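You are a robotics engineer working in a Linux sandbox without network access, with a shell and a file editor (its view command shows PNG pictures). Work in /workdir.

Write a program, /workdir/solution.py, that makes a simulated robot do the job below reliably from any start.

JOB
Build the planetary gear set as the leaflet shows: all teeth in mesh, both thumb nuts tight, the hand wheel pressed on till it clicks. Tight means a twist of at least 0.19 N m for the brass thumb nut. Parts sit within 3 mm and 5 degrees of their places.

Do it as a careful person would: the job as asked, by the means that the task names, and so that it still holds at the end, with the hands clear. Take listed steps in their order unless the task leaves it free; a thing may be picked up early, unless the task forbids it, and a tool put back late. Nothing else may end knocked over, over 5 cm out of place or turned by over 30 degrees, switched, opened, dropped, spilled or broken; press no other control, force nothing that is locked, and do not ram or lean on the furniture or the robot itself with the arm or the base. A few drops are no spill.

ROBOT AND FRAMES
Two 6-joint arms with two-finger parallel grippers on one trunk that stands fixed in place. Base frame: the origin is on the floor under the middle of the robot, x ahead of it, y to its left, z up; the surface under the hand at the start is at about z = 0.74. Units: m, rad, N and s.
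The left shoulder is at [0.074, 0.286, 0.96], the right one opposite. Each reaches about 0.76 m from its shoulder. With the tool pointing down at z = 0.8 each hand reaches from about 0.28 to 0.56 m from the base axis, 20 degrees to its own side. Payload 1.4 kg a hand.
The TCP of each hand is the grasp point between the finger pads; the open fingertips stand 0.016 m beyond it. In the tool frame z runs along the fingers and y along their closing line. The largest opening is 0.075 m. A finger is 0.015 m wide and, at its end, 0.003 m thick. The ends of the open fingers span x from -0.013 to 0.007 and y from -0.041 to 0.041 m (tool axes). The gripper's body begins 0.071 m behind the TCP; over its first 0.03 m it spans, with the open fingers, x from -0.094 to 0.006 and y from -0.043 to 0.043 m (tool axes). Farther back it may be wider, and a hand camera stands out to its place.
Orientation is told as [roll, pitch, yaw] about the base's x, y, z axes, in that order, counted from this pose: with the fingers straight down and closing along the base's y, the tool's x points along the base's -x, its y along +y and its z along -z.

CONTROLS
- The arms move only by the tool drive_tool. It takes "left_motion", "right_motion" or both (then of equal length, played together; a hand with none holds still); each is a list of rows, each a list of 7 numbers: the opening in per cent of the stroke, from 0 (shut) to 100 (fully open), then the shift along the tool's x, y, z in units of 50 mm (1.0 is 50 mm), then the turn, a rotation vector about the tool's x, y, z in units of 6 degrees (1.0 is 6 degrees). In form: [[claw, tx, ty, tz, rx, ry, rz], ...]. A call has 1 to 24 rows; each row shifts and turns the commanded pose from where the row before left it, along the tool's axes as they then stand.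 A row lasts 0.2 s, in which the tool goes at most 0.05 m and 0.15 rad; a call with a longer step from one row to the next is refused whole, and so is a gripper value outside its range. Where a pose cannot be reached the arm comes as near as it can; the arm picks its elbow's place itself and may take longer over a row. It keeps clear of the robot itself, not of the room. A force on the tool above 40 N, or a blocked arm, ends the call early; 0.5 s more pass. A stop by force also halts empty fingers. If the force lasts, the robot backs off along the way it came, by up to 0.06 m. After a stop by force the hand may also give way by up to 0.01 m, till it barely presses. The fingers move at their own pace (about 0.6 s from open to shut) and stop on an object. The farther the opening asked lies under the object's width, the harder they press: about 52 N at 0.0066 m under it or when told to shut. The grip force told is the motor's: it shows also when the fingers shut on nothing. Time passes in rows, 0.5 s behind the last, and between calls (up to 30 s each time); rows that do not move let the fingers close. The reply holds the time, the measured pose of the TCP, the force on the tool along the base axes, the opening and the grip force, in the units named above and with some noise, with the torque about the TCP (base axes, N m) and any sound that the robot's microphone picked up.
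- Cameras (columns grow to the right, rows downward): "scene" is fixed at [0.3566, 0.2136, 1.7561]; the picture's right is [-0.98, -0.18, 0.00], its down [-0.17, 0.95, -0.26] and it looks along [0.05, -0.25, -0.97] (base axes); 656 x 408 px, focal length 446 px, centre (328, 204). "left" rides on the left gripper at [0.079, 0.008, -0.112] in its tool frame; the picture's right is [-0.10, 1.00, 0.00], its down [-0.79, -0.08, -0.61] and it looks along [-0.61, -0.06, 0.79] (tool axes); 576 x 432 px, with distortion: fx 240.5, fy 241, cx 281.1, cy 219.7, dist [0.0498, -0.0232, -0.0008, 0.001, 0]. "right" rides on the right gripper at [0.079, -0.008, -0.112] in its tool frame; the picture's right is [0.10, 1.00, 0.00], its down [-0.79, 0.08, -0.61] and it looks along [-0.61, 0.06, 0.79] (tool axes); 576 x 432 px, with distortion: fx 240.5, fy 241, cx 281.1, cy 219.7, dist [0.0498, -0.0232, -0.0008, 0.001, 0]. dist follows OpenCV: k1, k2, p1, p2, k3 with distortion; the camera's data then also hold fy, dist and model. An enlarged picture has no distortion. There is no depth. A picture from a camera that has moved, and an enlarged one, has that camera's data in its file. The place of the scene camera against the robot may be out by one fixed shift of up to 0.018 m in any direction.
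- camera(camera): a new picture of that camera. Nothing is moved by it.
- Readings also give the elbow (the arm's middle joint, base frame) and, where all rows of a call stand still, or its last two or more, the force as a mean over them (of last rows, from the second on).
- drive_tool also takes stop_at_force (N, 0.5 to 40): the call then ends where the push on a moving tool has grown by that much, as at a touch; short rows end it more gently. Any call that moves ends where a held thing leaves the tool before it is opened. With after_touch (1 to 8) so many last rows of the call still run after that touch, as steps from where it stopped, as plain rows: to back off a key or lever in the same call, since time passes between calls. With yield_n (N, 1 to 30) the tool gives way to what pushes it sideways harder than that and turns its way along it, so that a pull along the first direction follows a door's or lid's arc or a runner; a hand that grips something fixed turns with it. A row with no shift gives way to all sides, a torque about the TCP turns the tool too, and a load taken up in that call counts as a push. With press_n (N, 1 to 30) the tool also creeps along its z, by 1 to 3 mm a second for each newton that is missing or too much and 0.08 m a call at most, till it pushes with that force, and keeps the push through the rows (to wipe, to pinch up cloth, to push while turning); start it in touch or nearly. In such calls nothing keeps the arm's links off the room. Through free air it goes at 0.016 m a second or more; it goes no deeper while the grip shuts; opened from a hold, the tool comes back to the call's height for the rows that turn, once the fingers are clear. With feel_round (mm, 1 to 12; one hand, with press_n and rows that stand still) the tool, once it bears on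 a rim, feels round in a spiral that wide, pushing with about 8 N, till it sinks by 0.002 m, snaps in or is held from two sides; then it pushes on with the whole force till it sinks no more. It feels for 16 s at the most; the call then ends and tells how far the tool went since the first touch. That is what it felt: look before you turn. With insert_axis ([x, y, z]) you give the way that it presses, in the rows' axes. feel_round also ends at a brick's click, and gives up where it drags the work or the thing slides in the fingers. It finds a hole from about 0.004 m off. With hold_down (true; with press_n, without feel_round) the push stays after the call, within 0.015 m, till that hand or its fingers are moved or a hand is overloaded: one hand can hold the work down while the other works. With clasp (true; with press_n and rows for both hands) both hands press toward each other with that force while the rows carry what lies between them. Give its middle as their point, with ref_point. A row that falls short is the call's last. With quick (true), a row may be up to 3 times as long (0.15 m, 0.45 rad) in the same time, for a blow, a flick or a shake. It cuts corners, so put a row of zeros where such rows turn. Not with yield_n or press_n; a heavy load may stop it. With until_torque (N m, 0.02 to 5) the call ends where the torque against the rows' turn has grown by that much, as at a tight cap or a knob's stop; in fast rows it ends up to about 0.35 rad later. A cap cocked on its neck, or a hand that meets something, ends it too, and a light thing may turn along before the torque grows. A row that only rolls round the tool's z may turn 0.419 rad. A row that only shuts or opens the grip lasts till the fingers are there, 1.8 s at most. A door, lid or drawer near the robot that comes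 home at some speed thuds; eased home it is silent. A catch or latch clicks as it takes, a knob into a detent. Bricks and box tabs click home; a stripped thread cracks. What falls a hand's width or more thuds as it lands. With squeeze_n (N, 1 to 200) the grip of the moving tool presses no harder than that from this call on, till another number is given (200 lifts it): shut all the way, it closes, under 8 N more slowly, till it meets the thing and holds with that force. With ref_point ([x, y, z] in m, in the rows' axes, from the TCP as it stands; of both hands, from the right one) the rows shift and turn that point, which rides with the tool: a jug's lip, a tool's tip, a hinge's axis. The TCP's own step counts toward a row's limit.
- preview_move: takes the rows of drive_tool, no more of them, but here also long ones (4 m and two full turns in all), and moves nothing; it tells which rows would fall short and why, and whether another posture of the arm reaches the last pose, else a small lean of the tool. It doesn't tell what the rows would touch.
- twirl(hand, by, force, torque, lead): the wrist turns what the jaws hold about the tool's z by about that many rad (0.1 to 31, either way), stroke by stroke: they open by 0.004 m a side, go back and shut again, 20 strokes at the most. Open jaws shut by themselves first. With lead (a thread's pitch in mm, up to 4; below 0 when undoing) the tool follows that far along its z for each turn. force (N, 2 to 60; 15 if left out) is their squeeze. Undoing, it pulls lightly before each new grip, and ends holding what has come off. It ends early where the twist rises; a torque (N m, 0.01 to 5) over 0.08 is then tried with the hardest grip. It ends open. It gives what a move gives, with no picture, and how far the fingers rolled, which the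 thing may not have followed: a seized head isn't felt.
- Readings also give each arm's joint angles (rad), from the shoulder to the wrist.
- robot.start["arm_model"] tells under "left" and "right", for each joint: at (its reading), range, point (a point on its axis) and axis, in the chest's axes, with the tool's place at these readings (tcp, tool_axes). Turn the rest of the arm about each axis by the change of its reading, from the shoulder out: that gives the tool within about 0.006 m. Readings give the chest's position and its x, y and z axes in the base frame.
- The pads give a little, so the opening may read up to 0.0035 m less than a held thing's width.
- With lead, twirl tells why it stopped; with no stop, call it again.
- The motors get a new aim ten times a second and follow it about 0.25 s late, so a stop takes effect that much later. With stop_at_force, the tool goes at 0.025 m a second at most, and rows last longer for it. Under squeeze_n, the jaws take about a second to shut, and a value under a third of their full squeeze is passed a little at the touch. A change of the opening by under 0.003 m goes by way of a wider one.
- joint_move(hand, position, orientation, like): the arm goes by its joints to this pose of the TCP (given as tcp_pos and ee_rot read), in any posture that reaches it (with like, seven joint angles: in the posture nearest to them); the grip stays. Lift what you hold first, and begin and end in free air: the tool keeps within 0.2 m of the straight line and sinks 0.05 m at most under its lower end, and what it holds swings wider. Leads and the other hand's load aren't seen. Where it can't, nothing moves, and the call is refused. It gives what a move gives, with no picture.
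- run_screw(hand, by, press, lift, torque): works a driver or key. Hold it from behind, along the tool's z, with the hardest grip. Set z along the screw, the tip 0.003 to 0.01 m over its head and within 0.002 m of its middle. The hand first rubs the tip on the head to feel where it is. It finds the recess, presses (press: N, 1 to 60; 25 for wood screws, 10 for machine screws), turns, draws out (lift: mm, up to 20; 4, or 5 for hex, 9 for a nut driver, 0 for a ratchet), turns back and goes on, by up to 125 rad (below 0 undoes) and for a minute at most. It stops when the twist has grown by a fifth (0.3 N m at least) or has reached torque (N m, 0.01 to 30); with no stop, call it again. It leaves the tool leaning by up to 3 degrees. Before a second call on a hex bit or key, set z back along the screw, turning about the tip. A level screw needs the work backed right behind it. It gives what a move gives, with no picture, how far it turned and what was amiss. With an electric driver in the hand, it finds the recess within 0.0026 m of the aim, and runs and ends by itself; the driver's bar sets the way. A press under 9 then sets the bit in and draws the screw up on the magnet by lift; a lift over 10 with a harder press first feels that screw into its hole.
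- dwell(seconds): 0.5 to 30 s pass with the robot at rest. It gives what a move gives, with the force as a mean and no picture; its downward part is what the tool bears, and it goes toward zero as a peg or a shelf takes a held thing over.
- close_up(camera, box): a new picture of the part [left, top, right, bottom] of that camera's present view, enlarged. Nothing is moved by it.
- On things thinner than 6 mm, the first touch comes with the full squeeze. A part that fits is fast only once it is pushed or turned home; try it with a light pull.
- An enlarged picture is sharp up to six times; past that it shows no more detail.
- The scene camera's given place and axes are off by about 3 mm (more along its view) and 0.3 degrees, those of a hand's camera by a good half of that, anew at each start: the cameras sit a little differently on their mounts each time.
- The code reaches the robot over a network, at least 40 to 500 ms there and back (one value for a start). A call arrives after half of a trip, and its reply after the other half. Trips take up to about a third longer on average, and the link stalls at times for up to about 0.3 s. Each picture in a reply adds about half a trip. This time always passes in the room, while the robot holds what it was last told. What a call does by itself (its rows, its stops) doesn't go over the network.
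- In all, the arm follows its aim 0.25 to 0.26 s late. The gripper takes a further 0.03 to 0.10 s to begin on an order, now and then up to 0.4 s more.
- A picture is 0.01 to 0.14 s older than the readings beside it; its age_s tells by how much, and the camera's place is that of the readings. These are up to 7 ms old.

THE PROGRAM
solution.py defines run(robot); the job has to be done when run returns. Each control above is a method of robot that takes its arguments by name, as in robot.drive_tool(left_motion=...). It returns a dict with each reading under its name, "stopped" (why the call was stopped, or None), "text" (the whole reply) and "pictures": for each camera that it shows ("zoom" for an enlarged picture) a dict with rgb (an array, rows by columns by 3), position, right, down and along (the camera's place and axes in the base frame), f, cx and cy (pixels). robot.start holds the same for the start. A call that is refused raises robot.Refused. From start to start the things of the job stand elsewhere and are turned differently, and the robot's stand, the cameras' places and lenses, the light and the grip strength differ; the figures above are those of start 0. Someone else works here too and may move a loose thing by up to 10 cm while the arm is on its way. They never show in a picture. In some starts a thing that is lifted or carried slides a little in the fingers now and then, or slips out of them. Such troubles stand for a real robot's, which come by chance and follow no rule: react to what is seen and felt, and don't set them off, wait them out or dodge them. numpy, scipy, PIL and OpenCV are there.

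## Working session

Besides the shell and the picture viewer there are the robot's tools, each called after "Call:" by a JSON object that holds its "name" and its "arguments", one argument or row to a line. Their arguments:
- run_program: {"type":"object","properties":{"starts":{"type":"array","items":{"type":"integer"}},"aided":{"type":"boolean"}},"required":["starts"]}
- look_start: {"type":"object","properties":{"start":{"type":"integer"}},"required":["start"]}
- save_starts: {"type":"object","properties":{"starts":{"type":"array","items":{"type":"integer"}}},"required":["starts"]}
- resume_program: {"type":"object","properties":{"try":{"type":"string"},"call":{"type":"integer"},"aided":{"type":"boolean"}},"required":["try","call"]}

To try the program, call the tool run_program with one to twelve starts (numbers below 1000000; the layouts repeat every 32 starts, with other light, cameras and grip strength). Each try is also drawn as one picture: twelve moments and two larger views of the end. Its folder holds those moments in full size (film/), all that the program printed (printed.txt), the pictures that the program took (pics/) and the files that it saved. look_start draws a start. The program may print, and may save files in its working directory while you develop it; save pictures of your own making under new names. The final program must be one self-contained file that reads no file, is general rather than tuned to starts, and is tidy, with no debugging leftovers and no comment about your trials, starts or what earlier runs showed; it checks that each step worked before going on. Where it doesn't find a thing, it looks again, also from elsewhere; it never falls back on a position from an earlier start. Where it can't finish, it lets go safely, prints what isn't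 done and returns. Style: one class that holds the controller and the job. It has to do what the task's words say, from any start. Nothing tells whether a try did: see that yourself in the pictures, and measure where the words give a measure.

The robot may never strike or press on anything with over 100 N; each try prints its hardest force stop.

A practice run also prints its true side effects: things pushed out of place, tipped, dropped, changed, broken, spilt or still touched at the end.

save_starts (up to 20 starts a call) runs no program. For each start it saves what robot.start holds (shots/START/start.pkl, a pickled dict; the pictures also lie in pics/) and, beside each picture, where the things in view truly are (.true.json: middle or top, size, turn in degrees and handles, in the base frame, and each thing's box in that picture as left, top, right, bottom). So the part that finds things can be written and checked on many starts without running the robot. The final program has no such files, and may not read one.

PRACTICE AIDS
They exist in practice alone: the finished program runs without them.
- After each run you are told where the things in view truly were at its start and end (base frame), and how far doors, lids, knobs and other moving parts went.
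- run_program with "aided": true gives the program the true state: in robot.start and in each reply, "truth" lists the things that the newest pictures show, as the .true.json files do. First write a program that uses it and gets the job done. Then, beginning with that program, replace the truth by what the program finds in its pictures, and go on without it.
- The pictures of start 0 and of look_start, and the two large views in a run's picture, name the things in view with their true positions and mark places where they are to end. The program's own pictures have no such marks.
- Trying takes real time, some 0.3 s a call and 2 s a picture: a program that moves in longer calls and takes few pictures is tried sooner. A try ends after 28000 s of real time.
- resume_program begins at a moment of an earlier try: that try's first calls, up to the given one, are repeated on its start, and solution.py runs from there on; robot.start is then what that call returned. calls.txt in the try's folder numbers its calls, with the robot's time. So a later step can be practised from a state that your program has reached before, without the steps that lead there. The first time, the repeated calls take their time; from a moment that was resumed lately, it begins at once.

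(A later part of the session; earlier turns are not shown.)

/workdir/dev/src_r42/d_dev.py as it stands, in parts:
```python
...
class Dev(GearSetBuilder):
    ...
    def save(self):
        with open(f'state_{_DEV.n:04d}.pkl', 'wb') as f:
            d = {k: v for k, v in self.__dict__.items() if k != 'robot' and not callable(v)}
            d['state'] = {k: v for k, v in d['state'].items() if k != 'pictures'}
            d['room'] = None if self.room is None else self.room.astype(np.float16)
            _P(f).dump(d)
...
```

Call:
{"name": "run_program", "arguments": {
  "starts": [330,352,353,356,357,358,359,360,364,365,366,367]
}}

```text
start 330: the program ran to its end; ended at 1996 s after 947 calls; force stops 0; side effects: none; picture: runs/042_start330/film.png
truly, at the start (base frame, m): gear plate middle [0.53, 0.025, 0.77], turned -90.0 degrees; sun gear middle [0.435, 0.397, 0.764], turned 68.0 degrees; planet gear middle [0.422, -0.129, 0.752], turned 7.0 degrees; planet gear middle [0.488, -0.222, 0.752], turned -92.0 degrees; planet gear middle [0.412, -0.035, 0.752], turned 87.0 degrees; planet gear middle [0.712, -0.121, 0.752], turned 166.0 degrees; ring gear middle [0.578, 0.244, 0.751], turned 143.0 degrees; spacer sleeve middle [0.415, 0.153, 0.754], turned -21.0 degrees; spacer sleeve middle [0.416, 0.253, 0.754], turned 102.0 degrees; gear bridge middle [0.342, 0.016, 0.744], turned -99.0 degrees; brass thumb nut middle [0.555, -0.213, 0.747], turned -25.0 degrees; brass thumb nut middle [0.402, -0.196, 0.747], turned 106.0 degrees; hand wheel middle [0.68, -0.021, 0.748], turned 165.0 degrees
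truly, at the end (base frame, m): gear plate middle [0.396, 0.017, 0.77], turned -86.0 degrees; sun gear middle [0.396, 0.017, 0.776], turned 3.0 degrees; planet gear middle [0.372, -0.01, 0.764], turned 20.0 degrees; planet gear middle [0.369, 0.041, 0.764], turned -39.0 degrees; planet gear middle [0.419, 0.044, 0.764], turned 111.0 degrees; planet gear middle [0.423, -0.006, 0.764], turned -161.0 degrees; ring gear middle [0.395, 0.017, 0.763], turned 134.0 degrees; spacer sleeve middle [0.39, 0.103, 0.766], turned -63.0 degrees; gear bridge middle [0.396, 0.017, 0.784], turned -86.0 degrees; brass thumb nut middle [0.389, 0.103, 0.795], turned -5.0 degrees; brass thumb nut middle [0.402, -0.069, 0.795], turned 76.0 degrees; hand wheel middle [0.396, 0.017, 0.798], turned -115.0 degrees
A step has failed: the planet gear is not where it was.
A thumb nut is tight: the wrist reads 0.39 N m.
A thumb nut is tight: the wrist reads 0.35 N m.
The gear set is built.

start 352: the program ran to its end; ended at 1574 s after 929 calls; force stops 0; side effects: none; picture: runs/042_start352/film.png
truly, at the start (base frame, m): gear plate middle [0.478, -0.077, 0.77], turned 70.0 degrees; sun gear middle [0.441, 0.101, 0.764], turned 158.0 degrees; planet gear middle [0.426, -0.295, 0.752], turned -76.0 degrees; planet gear middle [0.641, -0.191, 0.752], turned -30.0 degrees; planet gear middle [0.346, -0.325, 0.752], turned -142.0 degrees; planet gear middle [0.668, -0.292, 0.752], turned -38.0 degrees; ring gear middle [0.582, 0.19, 0.751], turned 152.0 degrees; spacer sleeve middle [0.445, 0.32, 0.754], turned 40.0 degrees; spacer sleeve middle [0.382, 0.163, 0.754], turned 104.0 degrees; gear bridge middle [0.32, -0.161, 0.744], turned -83.0 degrees; brass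 thumb nut middle [0.573, -0.335, 0.747], turned -37.0 degrees; brass thumb nut middle [0.627, -0.117, 0.747], turned -166.0 degrees; hand wheel middle [0.527, -0.269, 0.748], turned -8.0 degrees
truly, at the end (base frame, m): gear plate middle [0.395, -0.04, 0.77], turned 95.0 degrees; sun gear middle [0.395, -0.04, 0.776], turned 68.0 degrees; planet gear middle [0.423, -0.063, 0.764], turned -42.0 degrees; planet gear middle [0.418, -0.012, 0.764], turned 109.0 degrees; planet gear middle [0.367, -0.017, 0.764], turned -100.0 degrees; planet gear middle [0.373, -0.068, 0.764], turned 49.0 degrees; ring gear middle [0.395, -0.041, 0.763], turned 155.0 degrees; gear bridge middle [0.396, -0.04, 0.784], turned -84.0 degrees; brass thumb nut middle [0.404, -0.126, 0.795], turned 81.0 degrees; brass thumb nut middle [0.387, 0.045, 0.795], turned 104.0 degrees; hand wheel middle [0.395, -0.04, 0.798], turned 118.0 degrees
A thumb nut is tight: the wrist reads 0.34 N m.
A thumb nut is tight: the wrist reads 0.35 N m.
The gear set is built.

start 353: the program ran to its end; ended at 1717 s after 836 calls; force stops 0; side effects: none; picture: runs/042_start353/film.png
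truly, at the start (base frame, m): gear plate middle [0.414, 0.114, 0.77], turned -176.0 degrees; sun gear middle [0.274, 0.424, 0.764], turned -12.0 degrees; planet gear middle [0.367, -0.114, 0.752], turned -47.0 degrees; planet gear middle [0.294, -0.179, 0.752], turned 171.0 degrees; planet gear middle [0.516, -0.054, 0.752], turned 75.0 degrees; planet gear middle [0.59, -0.098, 0.752], turned -48.0 degrees; ring gear middle [0.556, 0.418, 0.751], turned -19.0 degrees; spacer sleeve middle [0.366, 0.266, 0.754], turned 155.0 degrees; spacer sleeve middle [0.322, 0.493, 0.754], turned -46.0 degrees; gear bridge middle [0.234, 0.132, 0.744], turned 80.0 degrees; brass thumb nut middle [0.574, 0.227, 0.747], turned -48.0 degrees; brass thumb nut middle [0.613, 0.138, 0.747], turned -167.0 degrees; hand wheel middle [0.568, 0.033, 0.748], turned -18.0 degrees
truly, at the end (base frame, m): gear plate middle [0.338, 0.047, 0.77], turned -171.0 degrees; sun gear middle [0.338, 0.047, 0.776], turned -82.0 degrees; planet gear middle [0.317, 0.018, 0.764], turned -37.0 degrees; planet gear middle [0.367, 0.026, 0.764], turned -157.0 degrees; planet gear middle [0.309, 0.068, 0.764], turned 24.0 degrees; planet gear middle [0.359, 0.076, 0.764], turned -5.0 degrees; ring gear middle [0.338, 0.047, 0.763], turned 29.0 degrees; spacer sleeve middle [0.253, 0.034, 0.766], turned 13.0 degrees; gear bridge middle [0.338, 0.047, 0.784], turned -171.0 degrees; brass thumb nut middle [0.423, 0.06, 0.795], turned -110.0 degrees; brass thumb nut middle [0.253, 0.034, 0.795], turned 122.0 degrees; hand wheel middle [0.338, 0.047, 0.798], turned -21.0 degrees
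A thumb nut is tight: the wrist reads 0.34 N m.
A thumb nut is tight: the wrist reads 0.31 N m.
The gear set is built.

start 356: the program ran to its end; ended at 1565 s after 988 calls; force stops 0; side effects: none; picture: runs/042_start356/film.png
truly, at the start (base frame, m): gear plate middle [0.571, -0.005, 0.77], turned 31.0 degrees; sun gear middle [0.371, 0.194, 0.764], turned 117.0 degrees; planet gear middle [0.329, -0.057, 0.752], turned -64.0 degrees; planet gear middle [0.318, -0.248, 0.752], turned 128.0 degrees; planet gear middle [0.621, -0.26, 0.752], turned 130.0 degrees; planet gear middle [0.47, -0.187, 0.752], turned 79.0 degrees; ring gear middle [0.547, 0.22, 0.751], turned -75.0 degrees; spacer sleeve middle [0.335, 0.122, 0.754], turned 129.0 degrees; spacer sleeve middle [0.348, 0.305, 0.754], turned 97.0 degrees; gear bridge middle [0.405, -0.048, 0.744], turned 91.0 degrees; brass thumb nut middle [0.534, -0.183, 0.747], turned -154.0 degrees; brass thumb nut middle [0.363, -0.176, 0.747], turned 89.0 degrees; hand wheel middle [0.43, -0.268, 0.748], turned -55.0 degrees
truly, at the end (base frame, m): gear plate middle [0.409, 0.066, 0.77], turned 34.0 degrees; sun gear middle [0.409, 0.066, 0.776], turned 93.0 degrees; planet gear middle [0.402, 0.031, 0.764], turned -130.0 degrees; planet gear middle [0.374, 0.072, 0.764], turned -99.0 degrees; planet gear middle [0.416, 0.101, 0.764], turned 169.0 degrees; planet gear middle [0.444, 0.059, 0.764], turned 109.0 degrees; ring gear middle [0.409, 0.065, 0.763], turned -16.0 degrees; spacer sleeve middle [0.338, 0.017, 0.766], turned 43.0 degrees; spacer sleeve middle [0.481, 0.114, 0.766], turned 100.0 degrees; gear bridge middle [0.409, 0.066, 0.784], turned -146.0 degrees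; brass thumb nut middle [0.48, 0.114, 0.795], turned -156.0 degrees; brass thumb nut middle [0.338, 0.018, 0.795], turned 79.0 degrees; hand wheel middle [0.409, 0.066, 0.798], turned 83.0 degrees
A thumb nut is tight: the wrist reads 0.33 N m.
A thumb nut is tight: the wrist reads 0.34 N m.
The gear set is built.

start 357: the program ran to its end; ended at 1551 s after 930 calls; force stops 0; side effects: none; picture: runs/042_start357/film.png
truly, at the start (base frame, m): gear plate middle [0.569, -0.069, 0.77], turned 100.0 degrees; sun gear middle [0.363, 0.205, 0.764], turned 30.0 degrees; planet gear middle [0.426, -0.043, 0.752], turned -44.0 degrees; planet gear middle [0.341, -0.345, 0.752], turned -163.0 degrees; planet gear middle [0.501, -0.24, 0.752], turned 13.0 degrees; planet gear middle [0.493, -0.345, 0.752], turned 32.0 degrees; ring gear middle [0.572, 0.137, 0.751], turned -95.0 degrees; spacer sleeve middle [0.443, 0.049, 0.754], turned 168.0 degrees; spacer sleeve middle [0.396, 0.276, 0.754], turned -72.0 degrees; gear bridge middle [0.332, -0.036, 0.744], turned -71.0 degrees; brass thumb nut middle [0.344, -0.244, 0.747], turned 95.0 degrees; brass thumb nut middle [0.649, -0.33, 0.747], turned -159.0 degrees; hand wheel middle [0.411, -0.345, 0.748], turned 7.0 degrees
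truly, at the end (base frame, m): gear plate middle [0.383, -0.025, 0.77], turned 108.0 degrees; planet gear middle [0.351, -0.009, 0.764], turned -27.0 degrees; planet gear middle [0.367, -0.058, 0.764], turned -86.0 degrees; planet gear middle [0.399, 0.006, 0.764], turned 93.0 degrees; planet gear middle [0.415, -0.042, 0.764], turned 65.0 degrees; ring gear middle [0.383, -0.025, 0.763], turned -71.0 degrees; gear bridge middle [0.383, -0.025, 0.784], turned -71.0 degrees; brass thumb nut middle [0.41, -0.107, 0.795], turned 69.0 degrees; brass thumb nut middle [0.356, 0.056, 0.795], turned -143.0 degrees; hand wheel middle [0.383, -0.026, 0.798], turned 54.0 degrees
A step has failed: the left hand has lost its hold.
A thumb nut is tight: the wrist reads 0.43 N m.
A thumb nut is tight: the wrist reads 0.32 N m.
The gear set is built.

start 358: the program ran to its end; ended at 1780 s after 913 calls; force stops 0; side effects: none; picture: runs/042_start358/film.png
truly, at the start (base frame, m): gear plate middle [0.535, 0.032, 0.77], turned -81.0 degrees; sun gear middle [0.351, 0.221, 0.764], turned 15.0 degrees; planet gear middle [0.278, -0.154, 0.752], turned 96.0 degrees; planet gear middle [0.449, -0.187, 0.752], turned -36.0 degrees; planet gear middle [0.379, -0.249, 0.752], turned 94.0 degrees; planet gear middle [0.581, -0.127, 0.752], turned 119.0 degrees; ring gear middle [0.492, 0.307, 0.751], turned -35.0 degrees; spacer sleeve middle [0.439, -0.115, 0.754], turned -5.0 degrees; spacer sleeve middle [0.412, 0.115, 0.754], turned -151.0 degrees; gear bridge middle [0.288, -0.006, 0.744], turned -77.0 degrees; brass thumb nut middle [0.363, -0.119, 0.747], turned 151.0 degrees; brass thumb nut middle [0.272, -0.242, 0.747], turned -159.0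 degrees; hand wheel middle [0.682, -0.153, 0.748], turned 70.0 degrees
truly, at the end (base frame, m): gear plate middle [0.412, 0.028, 0.77], turned -75.0 degrees; sun gear middle [0.413, 0.028, 0.776], turned 17.0 degrees; planet gear middle [0.394, -0.003, 0.764], turned 120.0 degrees; planet gear middle [0.444, 0.01, 0.764], turned -91.0 degrees; planet gear middle [0.381, 0.046, 0.764], turned -151.0 degrees; planet gear middle [0.431, 0.059, 0.764], turned 148.0 degrees; ring gear middle [0.413, 0.028, 0.763], turned -45.0 degrees; spacer sleeve middle [0.434, -0.055, 0.766], turned 55.0 degrees; spacer sleeve middle [0.391, 0.111, 0.766], turned -166.0 degrees; gear bridge middle [0.413, 0.028, 0.784], turned -75.0 degrees; brass thumb nut middle [0.391, 0.111, 0.795], turned 149.0 degrees; brass thumb nut middle [0.434, -0.055, 0.795], turned 167.0 degrees; hand wheel middle [0.413, 0.028, 0.798], turned -180.0 degrees
A thumb nut is tight: the wrist reads 0.33 N m.
A thumb nut is tight: the wrist reads 0.32 N m.
The gear set is built.

start 359: the program ran to its end; ended at 1745 s after 874 calls; force stops 0; side effects: none; picture: runs/042_start359/film.png
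truly, at the start (base frame, m): gear plate middle [0.455, 0.041, 0.77], turned -78.0 degrees; sun gear middle [0.297, 0.288, 0.764], turned -82.0 degrees; planet gear middle [0.405, -0.233, 0.752], turned 68.0 degrees; planet gear middle [0.255, -0.104, 0.752], turned -65.0 degrees; planet gear middle [0.511, -0.189, 0.752], turned 165.0 degrees; planet gear middle [0.268, -0.204, 0.752], turned 65.0 degrees; ring gear middle [0.505, 0.31, 0.751], turned 128.0 degrees; spacer sleeve middle [0.194, 0.174, 0.754], turned -119.0 degrees; spacer sleeve middle [0.217, 0.266, 0.754], turned 177.0 degrees; gear bridge middle [0.285, 0.121, 0.744], turned 110.0 degrees; brass thumb nut middle [0.45, -0.136, 0.747], turned -149.0 degrees; brass thumb nut middle [0.331, -0.124, 0.747], turned 46.0 degrees; hand wheel middle [0.58, -0.192, 0.748], turned -11.0 degrees; gear set leaflet middle [0.734, 0.022, 0.873], turned -94.0 degrees
truly, at the end (base frame, m): gear plate middle [0.34, 0.016, 0.77], turned -66.0 degrees; planet gear middle [0.327, -0.018, 0.764], turned 128.0 degrees; planet gear middle [0.307, 0.028, 0.764], turned -51.0 degrees; planet gear middle [0.353, 0.05, 0.764], turned 159.0 degrees; planet gear middle [0.374, 0.003, 0.764], turned 97.0 degrees; ring gear middle [0.34, 0.016, 0.763], turned 74.0 degrees; gear bridge middle [0.34, 0.016, 0.784], turned 114.0 degrees; brass thumb nut middle [0.376, -0.062, 0.795], turned -141.0 degrees; brass thumb nut middle [0.305, 0.094, 0.795], turned 1.0 degrees; hand wheel middle [0.34, 0.016, 0.798], turned -95.0 degrees
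A thumb nut is tight: the wrist reads 0.30 N m.
A thumb nut is tight: the wrist reads 0.33 N m.
The gear set is built.

start 360: the program ran to its end; ended at 1402 s after 886 calls; force stops 0; side effects: none; picture: runs/042_start360/film.png
truly, at the start (base frame, m): gear plate middle [0.527, -0.105, 0.77], turned -61.0 degrees; sun gear middle [0.299, 0.137, 0.764], turned 146.0 degrees; planet gear middle [0.438, -0.286, 0.752], turned -108.0 degrees; planet gear middle [0.394, -0.364, 0.752], turned -105.0 degrees; planet gear middle [0.359, -0.026, 0.752], turned -46.0 degrees; planet gear middle [0.291, -0.339, 0.752], turned 108.0 degrees; ring gear middle [0.588, 0.181, 0.751], turned -113.0 degrees; spacer sleeve middle [0.417, 0.137, 0.754], turned 72.0 degrees; spacer sleeve middle [0.486, 0.059, 0.754], turned 110.0 degrees; gear bridge middle [0.265, -0.134, 0.744], turned 79.0 degrees; brass thumb nut middle [0.332, -0.176, 0.747], turned -11.0 degrees; brass thumb nut middle [0.589, -0.324, 0.747], turned -131.0 degrees; hand wheel middle [0.604, -0.386, 0.748], turned 113.0 degrees
truly, at the end (base frame, m): gear plate middle [0.388, -0.008, 0.77], turned -61.0 degrees; planet gear middle [0.378, -0.042, 0.764], turned -105.0 degrees; planet gear middle [0.422, -0.018, 0.764], turned -14.0 degrees; planet gear middle [0.353, 0.002, 0.764], turned -15.0 degrees; planet gear middle [0.397, 0.027, 0.764], turned 76.0 degrees; ring gear middle [0.388, -0.007, 0.763], turned -80.0 degrees; spacer sleeve middle [0.429, -0.083, 0.766], turned 4.0 degrees; gear bridge middle [0.388, -0.007, 0.784], turned -61.0 degrees; brass thumb nut middle [0.429, -0.083, 0.795], turned -53.0 degrees; brass thumb nut middle [0.346, 0.067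, 0.795], turned -154.0 degrees; hand wheel middle [0.388, -0.008, 0.798], turned 167.0 degrees
A thumb nut is tight: the wrist reads 0.31 N m.
A thumb nut is tight: the wrist reads 0.32 N m.
The gear set is built.

start 364: the program ran to its end; ended at 1367 s after 843 calls; force stops 0; side effects: none; picture: runs/042_start364/film.png
truly, at the start (base frame, m): gear plate middle [0.543, 0.044, 0.77], turned -168.0 degrees; sun gear middle [0.309, 0.337, 0.764], turned 35.0 degrees; planet gear middle [0.323, -0.124, 0.752], turned 35.0 degrees; planet gear middle [0.536, -0.15, 0.752], turned -180.0 degrees; planet gear middle [0.409, -0.119, 0.752], turned -69.0 degrees; planet gear middle [0.628, -0.245, 0.752], turned -121.0 degrees; ring gear middle [0.557, 0.246, 0.751], turned 39.0 degrees; spacer sleeve middle [0.447, 0.386, 0.754], turned -132.0 degrees; spacer sleeve middle [0.425, 0.248, 0.754], turned -163.0 degrees; gear bridge middle [0.314, 0.019, 0.744], turned -105.0 degrees; brass thumb nut middle [0.477, -0.145, 0.747], turned 32.0 degrees; brass thumb nut middle [0.358, -0.226, 0.747], turned -67.0 degrees; hand wheel middle [0.625, -0.172, 0.748], turned 118.0 degrees
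truly, at the end (base frame, m): gear plate middle [0.368, 0.064, 0.77], turned -170.0 degrees; planet gear middle [0.348, 0.035, 0.764], turned 57.0 degrees; planet gear middle [0.397, 0.044, 0.764], turned -154.0 degrees; planet gear middle [0.338, 0.085, 0.764], turned -122.0 degrees; planet gear middle [0.388, 0.094, 0.764], turned -63.0 degrees; ring gear middle [0.368, 0.064, 0.763], turned -9.0 degrees; gear bridge middle [0.368, 0.064, 0.784], turned 11.0 degrees; brass thumb nut middle [0.453, 0.08, 0.795], turned 38.0 degrees; brass thumb nut middle [0.283, 0.049, 0.795], turned -76.0 degrees; hand wheel middle [0.368, 0.064, 0.798], turned 161.0 degrees
A thumb nut is tight: the wrist reads 0.30 N m.
A thumb nut is tight: the wrist reads 0.34 N m.
The gear set is built.

start 365: the program ran to its end; ended at 1903 s after 929 calls; force stops 0; side effects: none; picture: runs/042_start365/film.png
truly, at the start (base frame, m): gear plate middle [0.578, -0.012, 0.77], turned 85.0 degrees; sun gear middle [0.498, -0.208, 0.764], turned -101.0 degrees; planet gear middle [0.409, -0.158, 0.752], turned -149.0 degrees; planet gear middle [0.31, -0.296, 0.752], turned 9.0 degrees; planet gear middle [0.653, -0.161, 0.752], turned -98.0 degrees; planet gear middle [0.57, -0.295, 0.752], turned 114.0 degrees; ring gear middle [0.432, 0.191, 0.751], turned -4.0 degrees; spacer sleeve middle [0.364, 0.083, 0.754], turned 77.0 degrees; spacer sleeve middle [0.514, 0.374, 0.754], turned 24.0 degrees; gear bridge middle [0.442, -0.016, 0.744], turned -84.0 degrees; brass thumb nut middle [0.317, -0.039, 0.747], turned 142.0 degrees; brass thumb nut middle [0.396, -0.237, 0.747], turned 102.0 degrees; hand wheel middle [0.579, -0.207, 0.748], turned 116.0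 degrees
truly, at the end (base frame, m): gear plate middle [0.395, 0.009, 0.77], turned 104.0 degrees; sun gear middle [0.395, 0.009, 0.776], turned -76.0 degrees; planet gear middle [0.377, -0.021, 0.764], turned -121.0 degrees; planet gear middle [0.364, 0.028, 0.764], turned 59.0 degrees; planet gear middle [0.414, 0.04, 0.764], turned -62.0 degrees; planet gear middle [0.426, -0.009, 0.764], turned 27.0 degrees; ring gear middle [0.395, 0.009, 0.763], turned -46.0 degrees; spacer sleeve middle [0.375, 0.093, 0.766], turned 60.0 degrees; spacer sleeve middle [0.416, -0.074, 0.766], turned -37.0 degrees; gear bridge middle [0.395, 0.009, 0.784], turned -76.0 degrees; brass thumb nut middle [0.416, -0.074, 0.795], turned 93.0 degrees; brass thumb nut middle [0.374, 0.093, 0.795], turned -151.0 degrees; hand wheel middle [0.395, 0.009, 0.798], turned -105.0 degrees
A step has failed: the spacer sleeve is not where it was.
A thumb nut is tight: the wrist reads 0.36 N m.
A thumb nut is tight: the wrist reads 0.31 N m.
The gear set is built.

start 366: the program ran to its end; ended at 1512 s after 907 calls; force stops 0; side effects: none; picture: runs/042_start366/film.png
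truly, at the start (base frame, m): gear plate middle [0.479, 0.086, 0.77], turned -85.0 degrees; sun gear middle [0.312, 0.131, 0.764], turned -87.0 degrees; planet gear middle [0.482, -0.144, 0.752], turned 133.0 degrees; planet gear middle [0.412, -0.194, 0.752], turned -81.0 degrees; planet gear middle [0.26, -0.192, 0.752], turned -161.0 degrees; planet gear middle [0.263, -0.112, 0.752], turned -32.0 degrees; ring gear middle [0.547, 0.337, 0.751], turned -30.0 degrees; spacer sleeve middle [0.253, 0.063, 0.754], turned 3.0 degrees; spacer sleeve middle [0.322, 0.293, 0.754], turned -178.0 degrees; gear bridge middle [0.343, -0.013, 0.744], turned 92.0 degrees; brass thumb nut middle [0.643, -0.06, 0.747], turned 177.0 degrees; brass thumb nut middle [0.528, -0.062, 0.747], turned -108.0 degrees; hand wheel middle [0.573, -0.163, 0.748], turned -66.0 degrees
truly, at the end (base frame, m): gear plate middle [0.388, 0.034, 0.77], turned -87.0 degrees; sun gear middle [0.388, 0.034, 0.776], turned -85.0 degrees; planet gear middle [0.364, 0.007, 0.764], turned 167.0 degrees; planet gear middle [0.361, 0.058, 0.764], turned 18.0 degrees; planet gear middle [0.415, 0.01, 0.764], turned 136.0 degrees; planet gear middle [0.412, 0.061, 0.764], turned 47.0 degrees; ring gear middle [0.388, 0.034, 0.763], turned -67.0 degrees; gear bridge middle [0.388, 0.034, 0.784], turned 93.0 degrees; brass thumb nut middle [0.384, 0.12, 0.795], turned 161.0 degrees; brass thumb nut middle [0.393, -0.052, 0.795], turned 116.0 degrees; hand wheel middle [0.388, 0.034, 0.798], turned -38.0 degrees
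A thumb nut is tight: the wrist reads 0.37 N m.
A thumb nut is tight: the wrist reads 0.33 N m.
The gear set is built.

start 367: the program ran to its end; ended at 1619 s after 970 calls; force stops 0; side effects: none; picture: runs/042_start367/film.png
truly, at the start (base frame, m): gear plate middle [0.592, -0.012, 0.77], turned 170.0 degrees; sun gear middle [0.446, 0.324, 0.764], turned 56.0 degrees; planet gear middle [0.438, -0.2, 0.752], turned -87.0 degrees; planet gear middle [0.362, -0.281, 0.752], turned 159.0 degrees; planet gear middle [0.315, -0.143, 0.752], turned 82.0 degrees; planet gear middle [0.629, -0.192, 0.752], turned -42.0 degrees; ring gear middle [0.62, 0.249, 0.751], turned -31.0 degrees; spacer sleeve middle [0.317, 0.249, 0.754], turned 7.0 degrees; spacer sleeve middle [0.444, 0.263, 0.754], turned -168.0 degrees; gear bridge middle [0.397, 0.069, 0.744], turned 114.0 degrees; brass thumb nut middle [0.542, -0.146, 0.747], turned -86.0 degrees; brass thumb nut middle [0.483, -0.269, 0.747], turned 27.0 degrees; hand wheel middle [0.386, -0.101, 0.748], turned -83.0 degrees
truly, at the end (base frame, m): gear plate middle [0.415, -0.143, 0.77], turned 171.0 degrees; planet gear middle [0.444, -0.122, 0.764], turned -53.0 degrees; planet gear middle [0.394, -0.114, 0.764], turned -172.0 degrees; planet gear middle [0.437, -0.172, 0.764], turned 66.0 degrees; planet gear middle [0.386, -0.164, 0.764], turned -22.0 degrees; ring gear middle [0.415, -0.144, 0.763], turned -59.0 degrees; gear bridge middle [0.416, -0.143, 0.784], turned -9.0 degrees; brass thumb nut middle [0.5, -0.156, 0.795], turned -128.0 degrees; brass thumb nut middle [0.33, -0.13, 0.795], turned 21.0 degrees; hand wheel middle [0.416, -0.143, 0.798], turned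 -88.0 degrees
A thumb nut is tight: the wrist reads 0.31 N m.
A thumb nut is tight: the wrist reads 0.40 N m.
The gear set is built.
```

```bash
cd /workdir && md5sum solution.py && python3 - <<'E'
import glob,os
from PIL import Image, ImageDraw
import numpy as np
S=[330,352,353,356,357,358,359,360,364,365,366,367]
W,H=384,288
im=Image.new('RGB',(4*W,3*H))
for i,s in enumerate(S):
    fs=sorted(glob.glob(f'runs/042_start{s}/pics/*_zoom.png'),key=lambda f:int(os.path.basename(f).split('_')[0]))
    p=Image.open(fs[-4]).convert('RGB').resize((W,H)); ImageDraw.Draw(p).text((3,3),str(s),fill=(255,255,0))
    im.paste(p,((i%4)*W,(i//4)*H))
im.save('/tmp/m.png')
# tooth phases from the true end turns: plate, sun, planets, ring
D={330:(-86,3,[20,-39,111,-161],134),352:(95,68,[-42,109,-100,49],155),353:(-171,-82,[-37,-157,24,-5],29),356:(34,93,[-130,-99,169,109],-16),357:(108,None,[-27,-86,93,65],-71),358:(-75,17,[120,-91,-151,148],-45),359:(-66,None,[128,-51,159,97],74),360:(-61,None,[-105,-14,-15,76],-80),364:(-170,None,[57,-154,-122,-63],-9),365:(104,-76,[-121,59,-62,27],-46),366:(-87,-85,[167,18,136,47],-67),367:(171,None,[-53,-172,66,-22],-59)}
w=lambda a,p:(a+p/2)%p-p/2
for s,(pl,su,P,r) in D.items():
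    P=np.array(P)-pl
    print(s,'sun-planet',None if su is None else w(su-pl+P-15,30),'ring-planet',np.round(w((r-pl)-P/3,10),1))
E
```

```text
9ef97e7a7b934c62344f3dd06db2ea79  solution.py
330 sun-planet [ 0.  1.  1. -1.] ring-planet [ 4.7  4.3  4.3 -5. ]
352 sun-planet [1. 2. 3. 2.] ring-planet [-4.3 -4.7 -5.  -4.7]
353 sun-planet [-2. -2. -1.  0.] ring-planet [-4.7 -4.7 -5.   4.7]
356 sun-planet [ 0.  1. -1. -1.] ring-planet [ 4.7  4.3 -5.  -5. ]
357 sun-planet None ring-planet [-4.  -4.3 -4.  -4.7]
358 sun-planet [2. 1. 1. 0.] ring-planet [-5.  -4.7 -4.7 -4.3]
359 sun-planet None ring-planet [-4.7 -5.  -5.  -4.3]
360 sun-planet None ring-planet [-4.3 -4.7 -4.3 -4.7]
364 sun-planet None ring-planet [-4.7 -4.3 -5.  -4.7]
365 sun-planet [ 0.  0. -1. -2.] ring-planet [-5.  -5.  -4.7 -4.3]
366 sun-planet [1. 2. 0. 1.] ring-planet [-4.7 -5.  -4.3 -4.7]
367 sun-planet None ring-planet [ 4.7  4.3 -5.   4.3]
```

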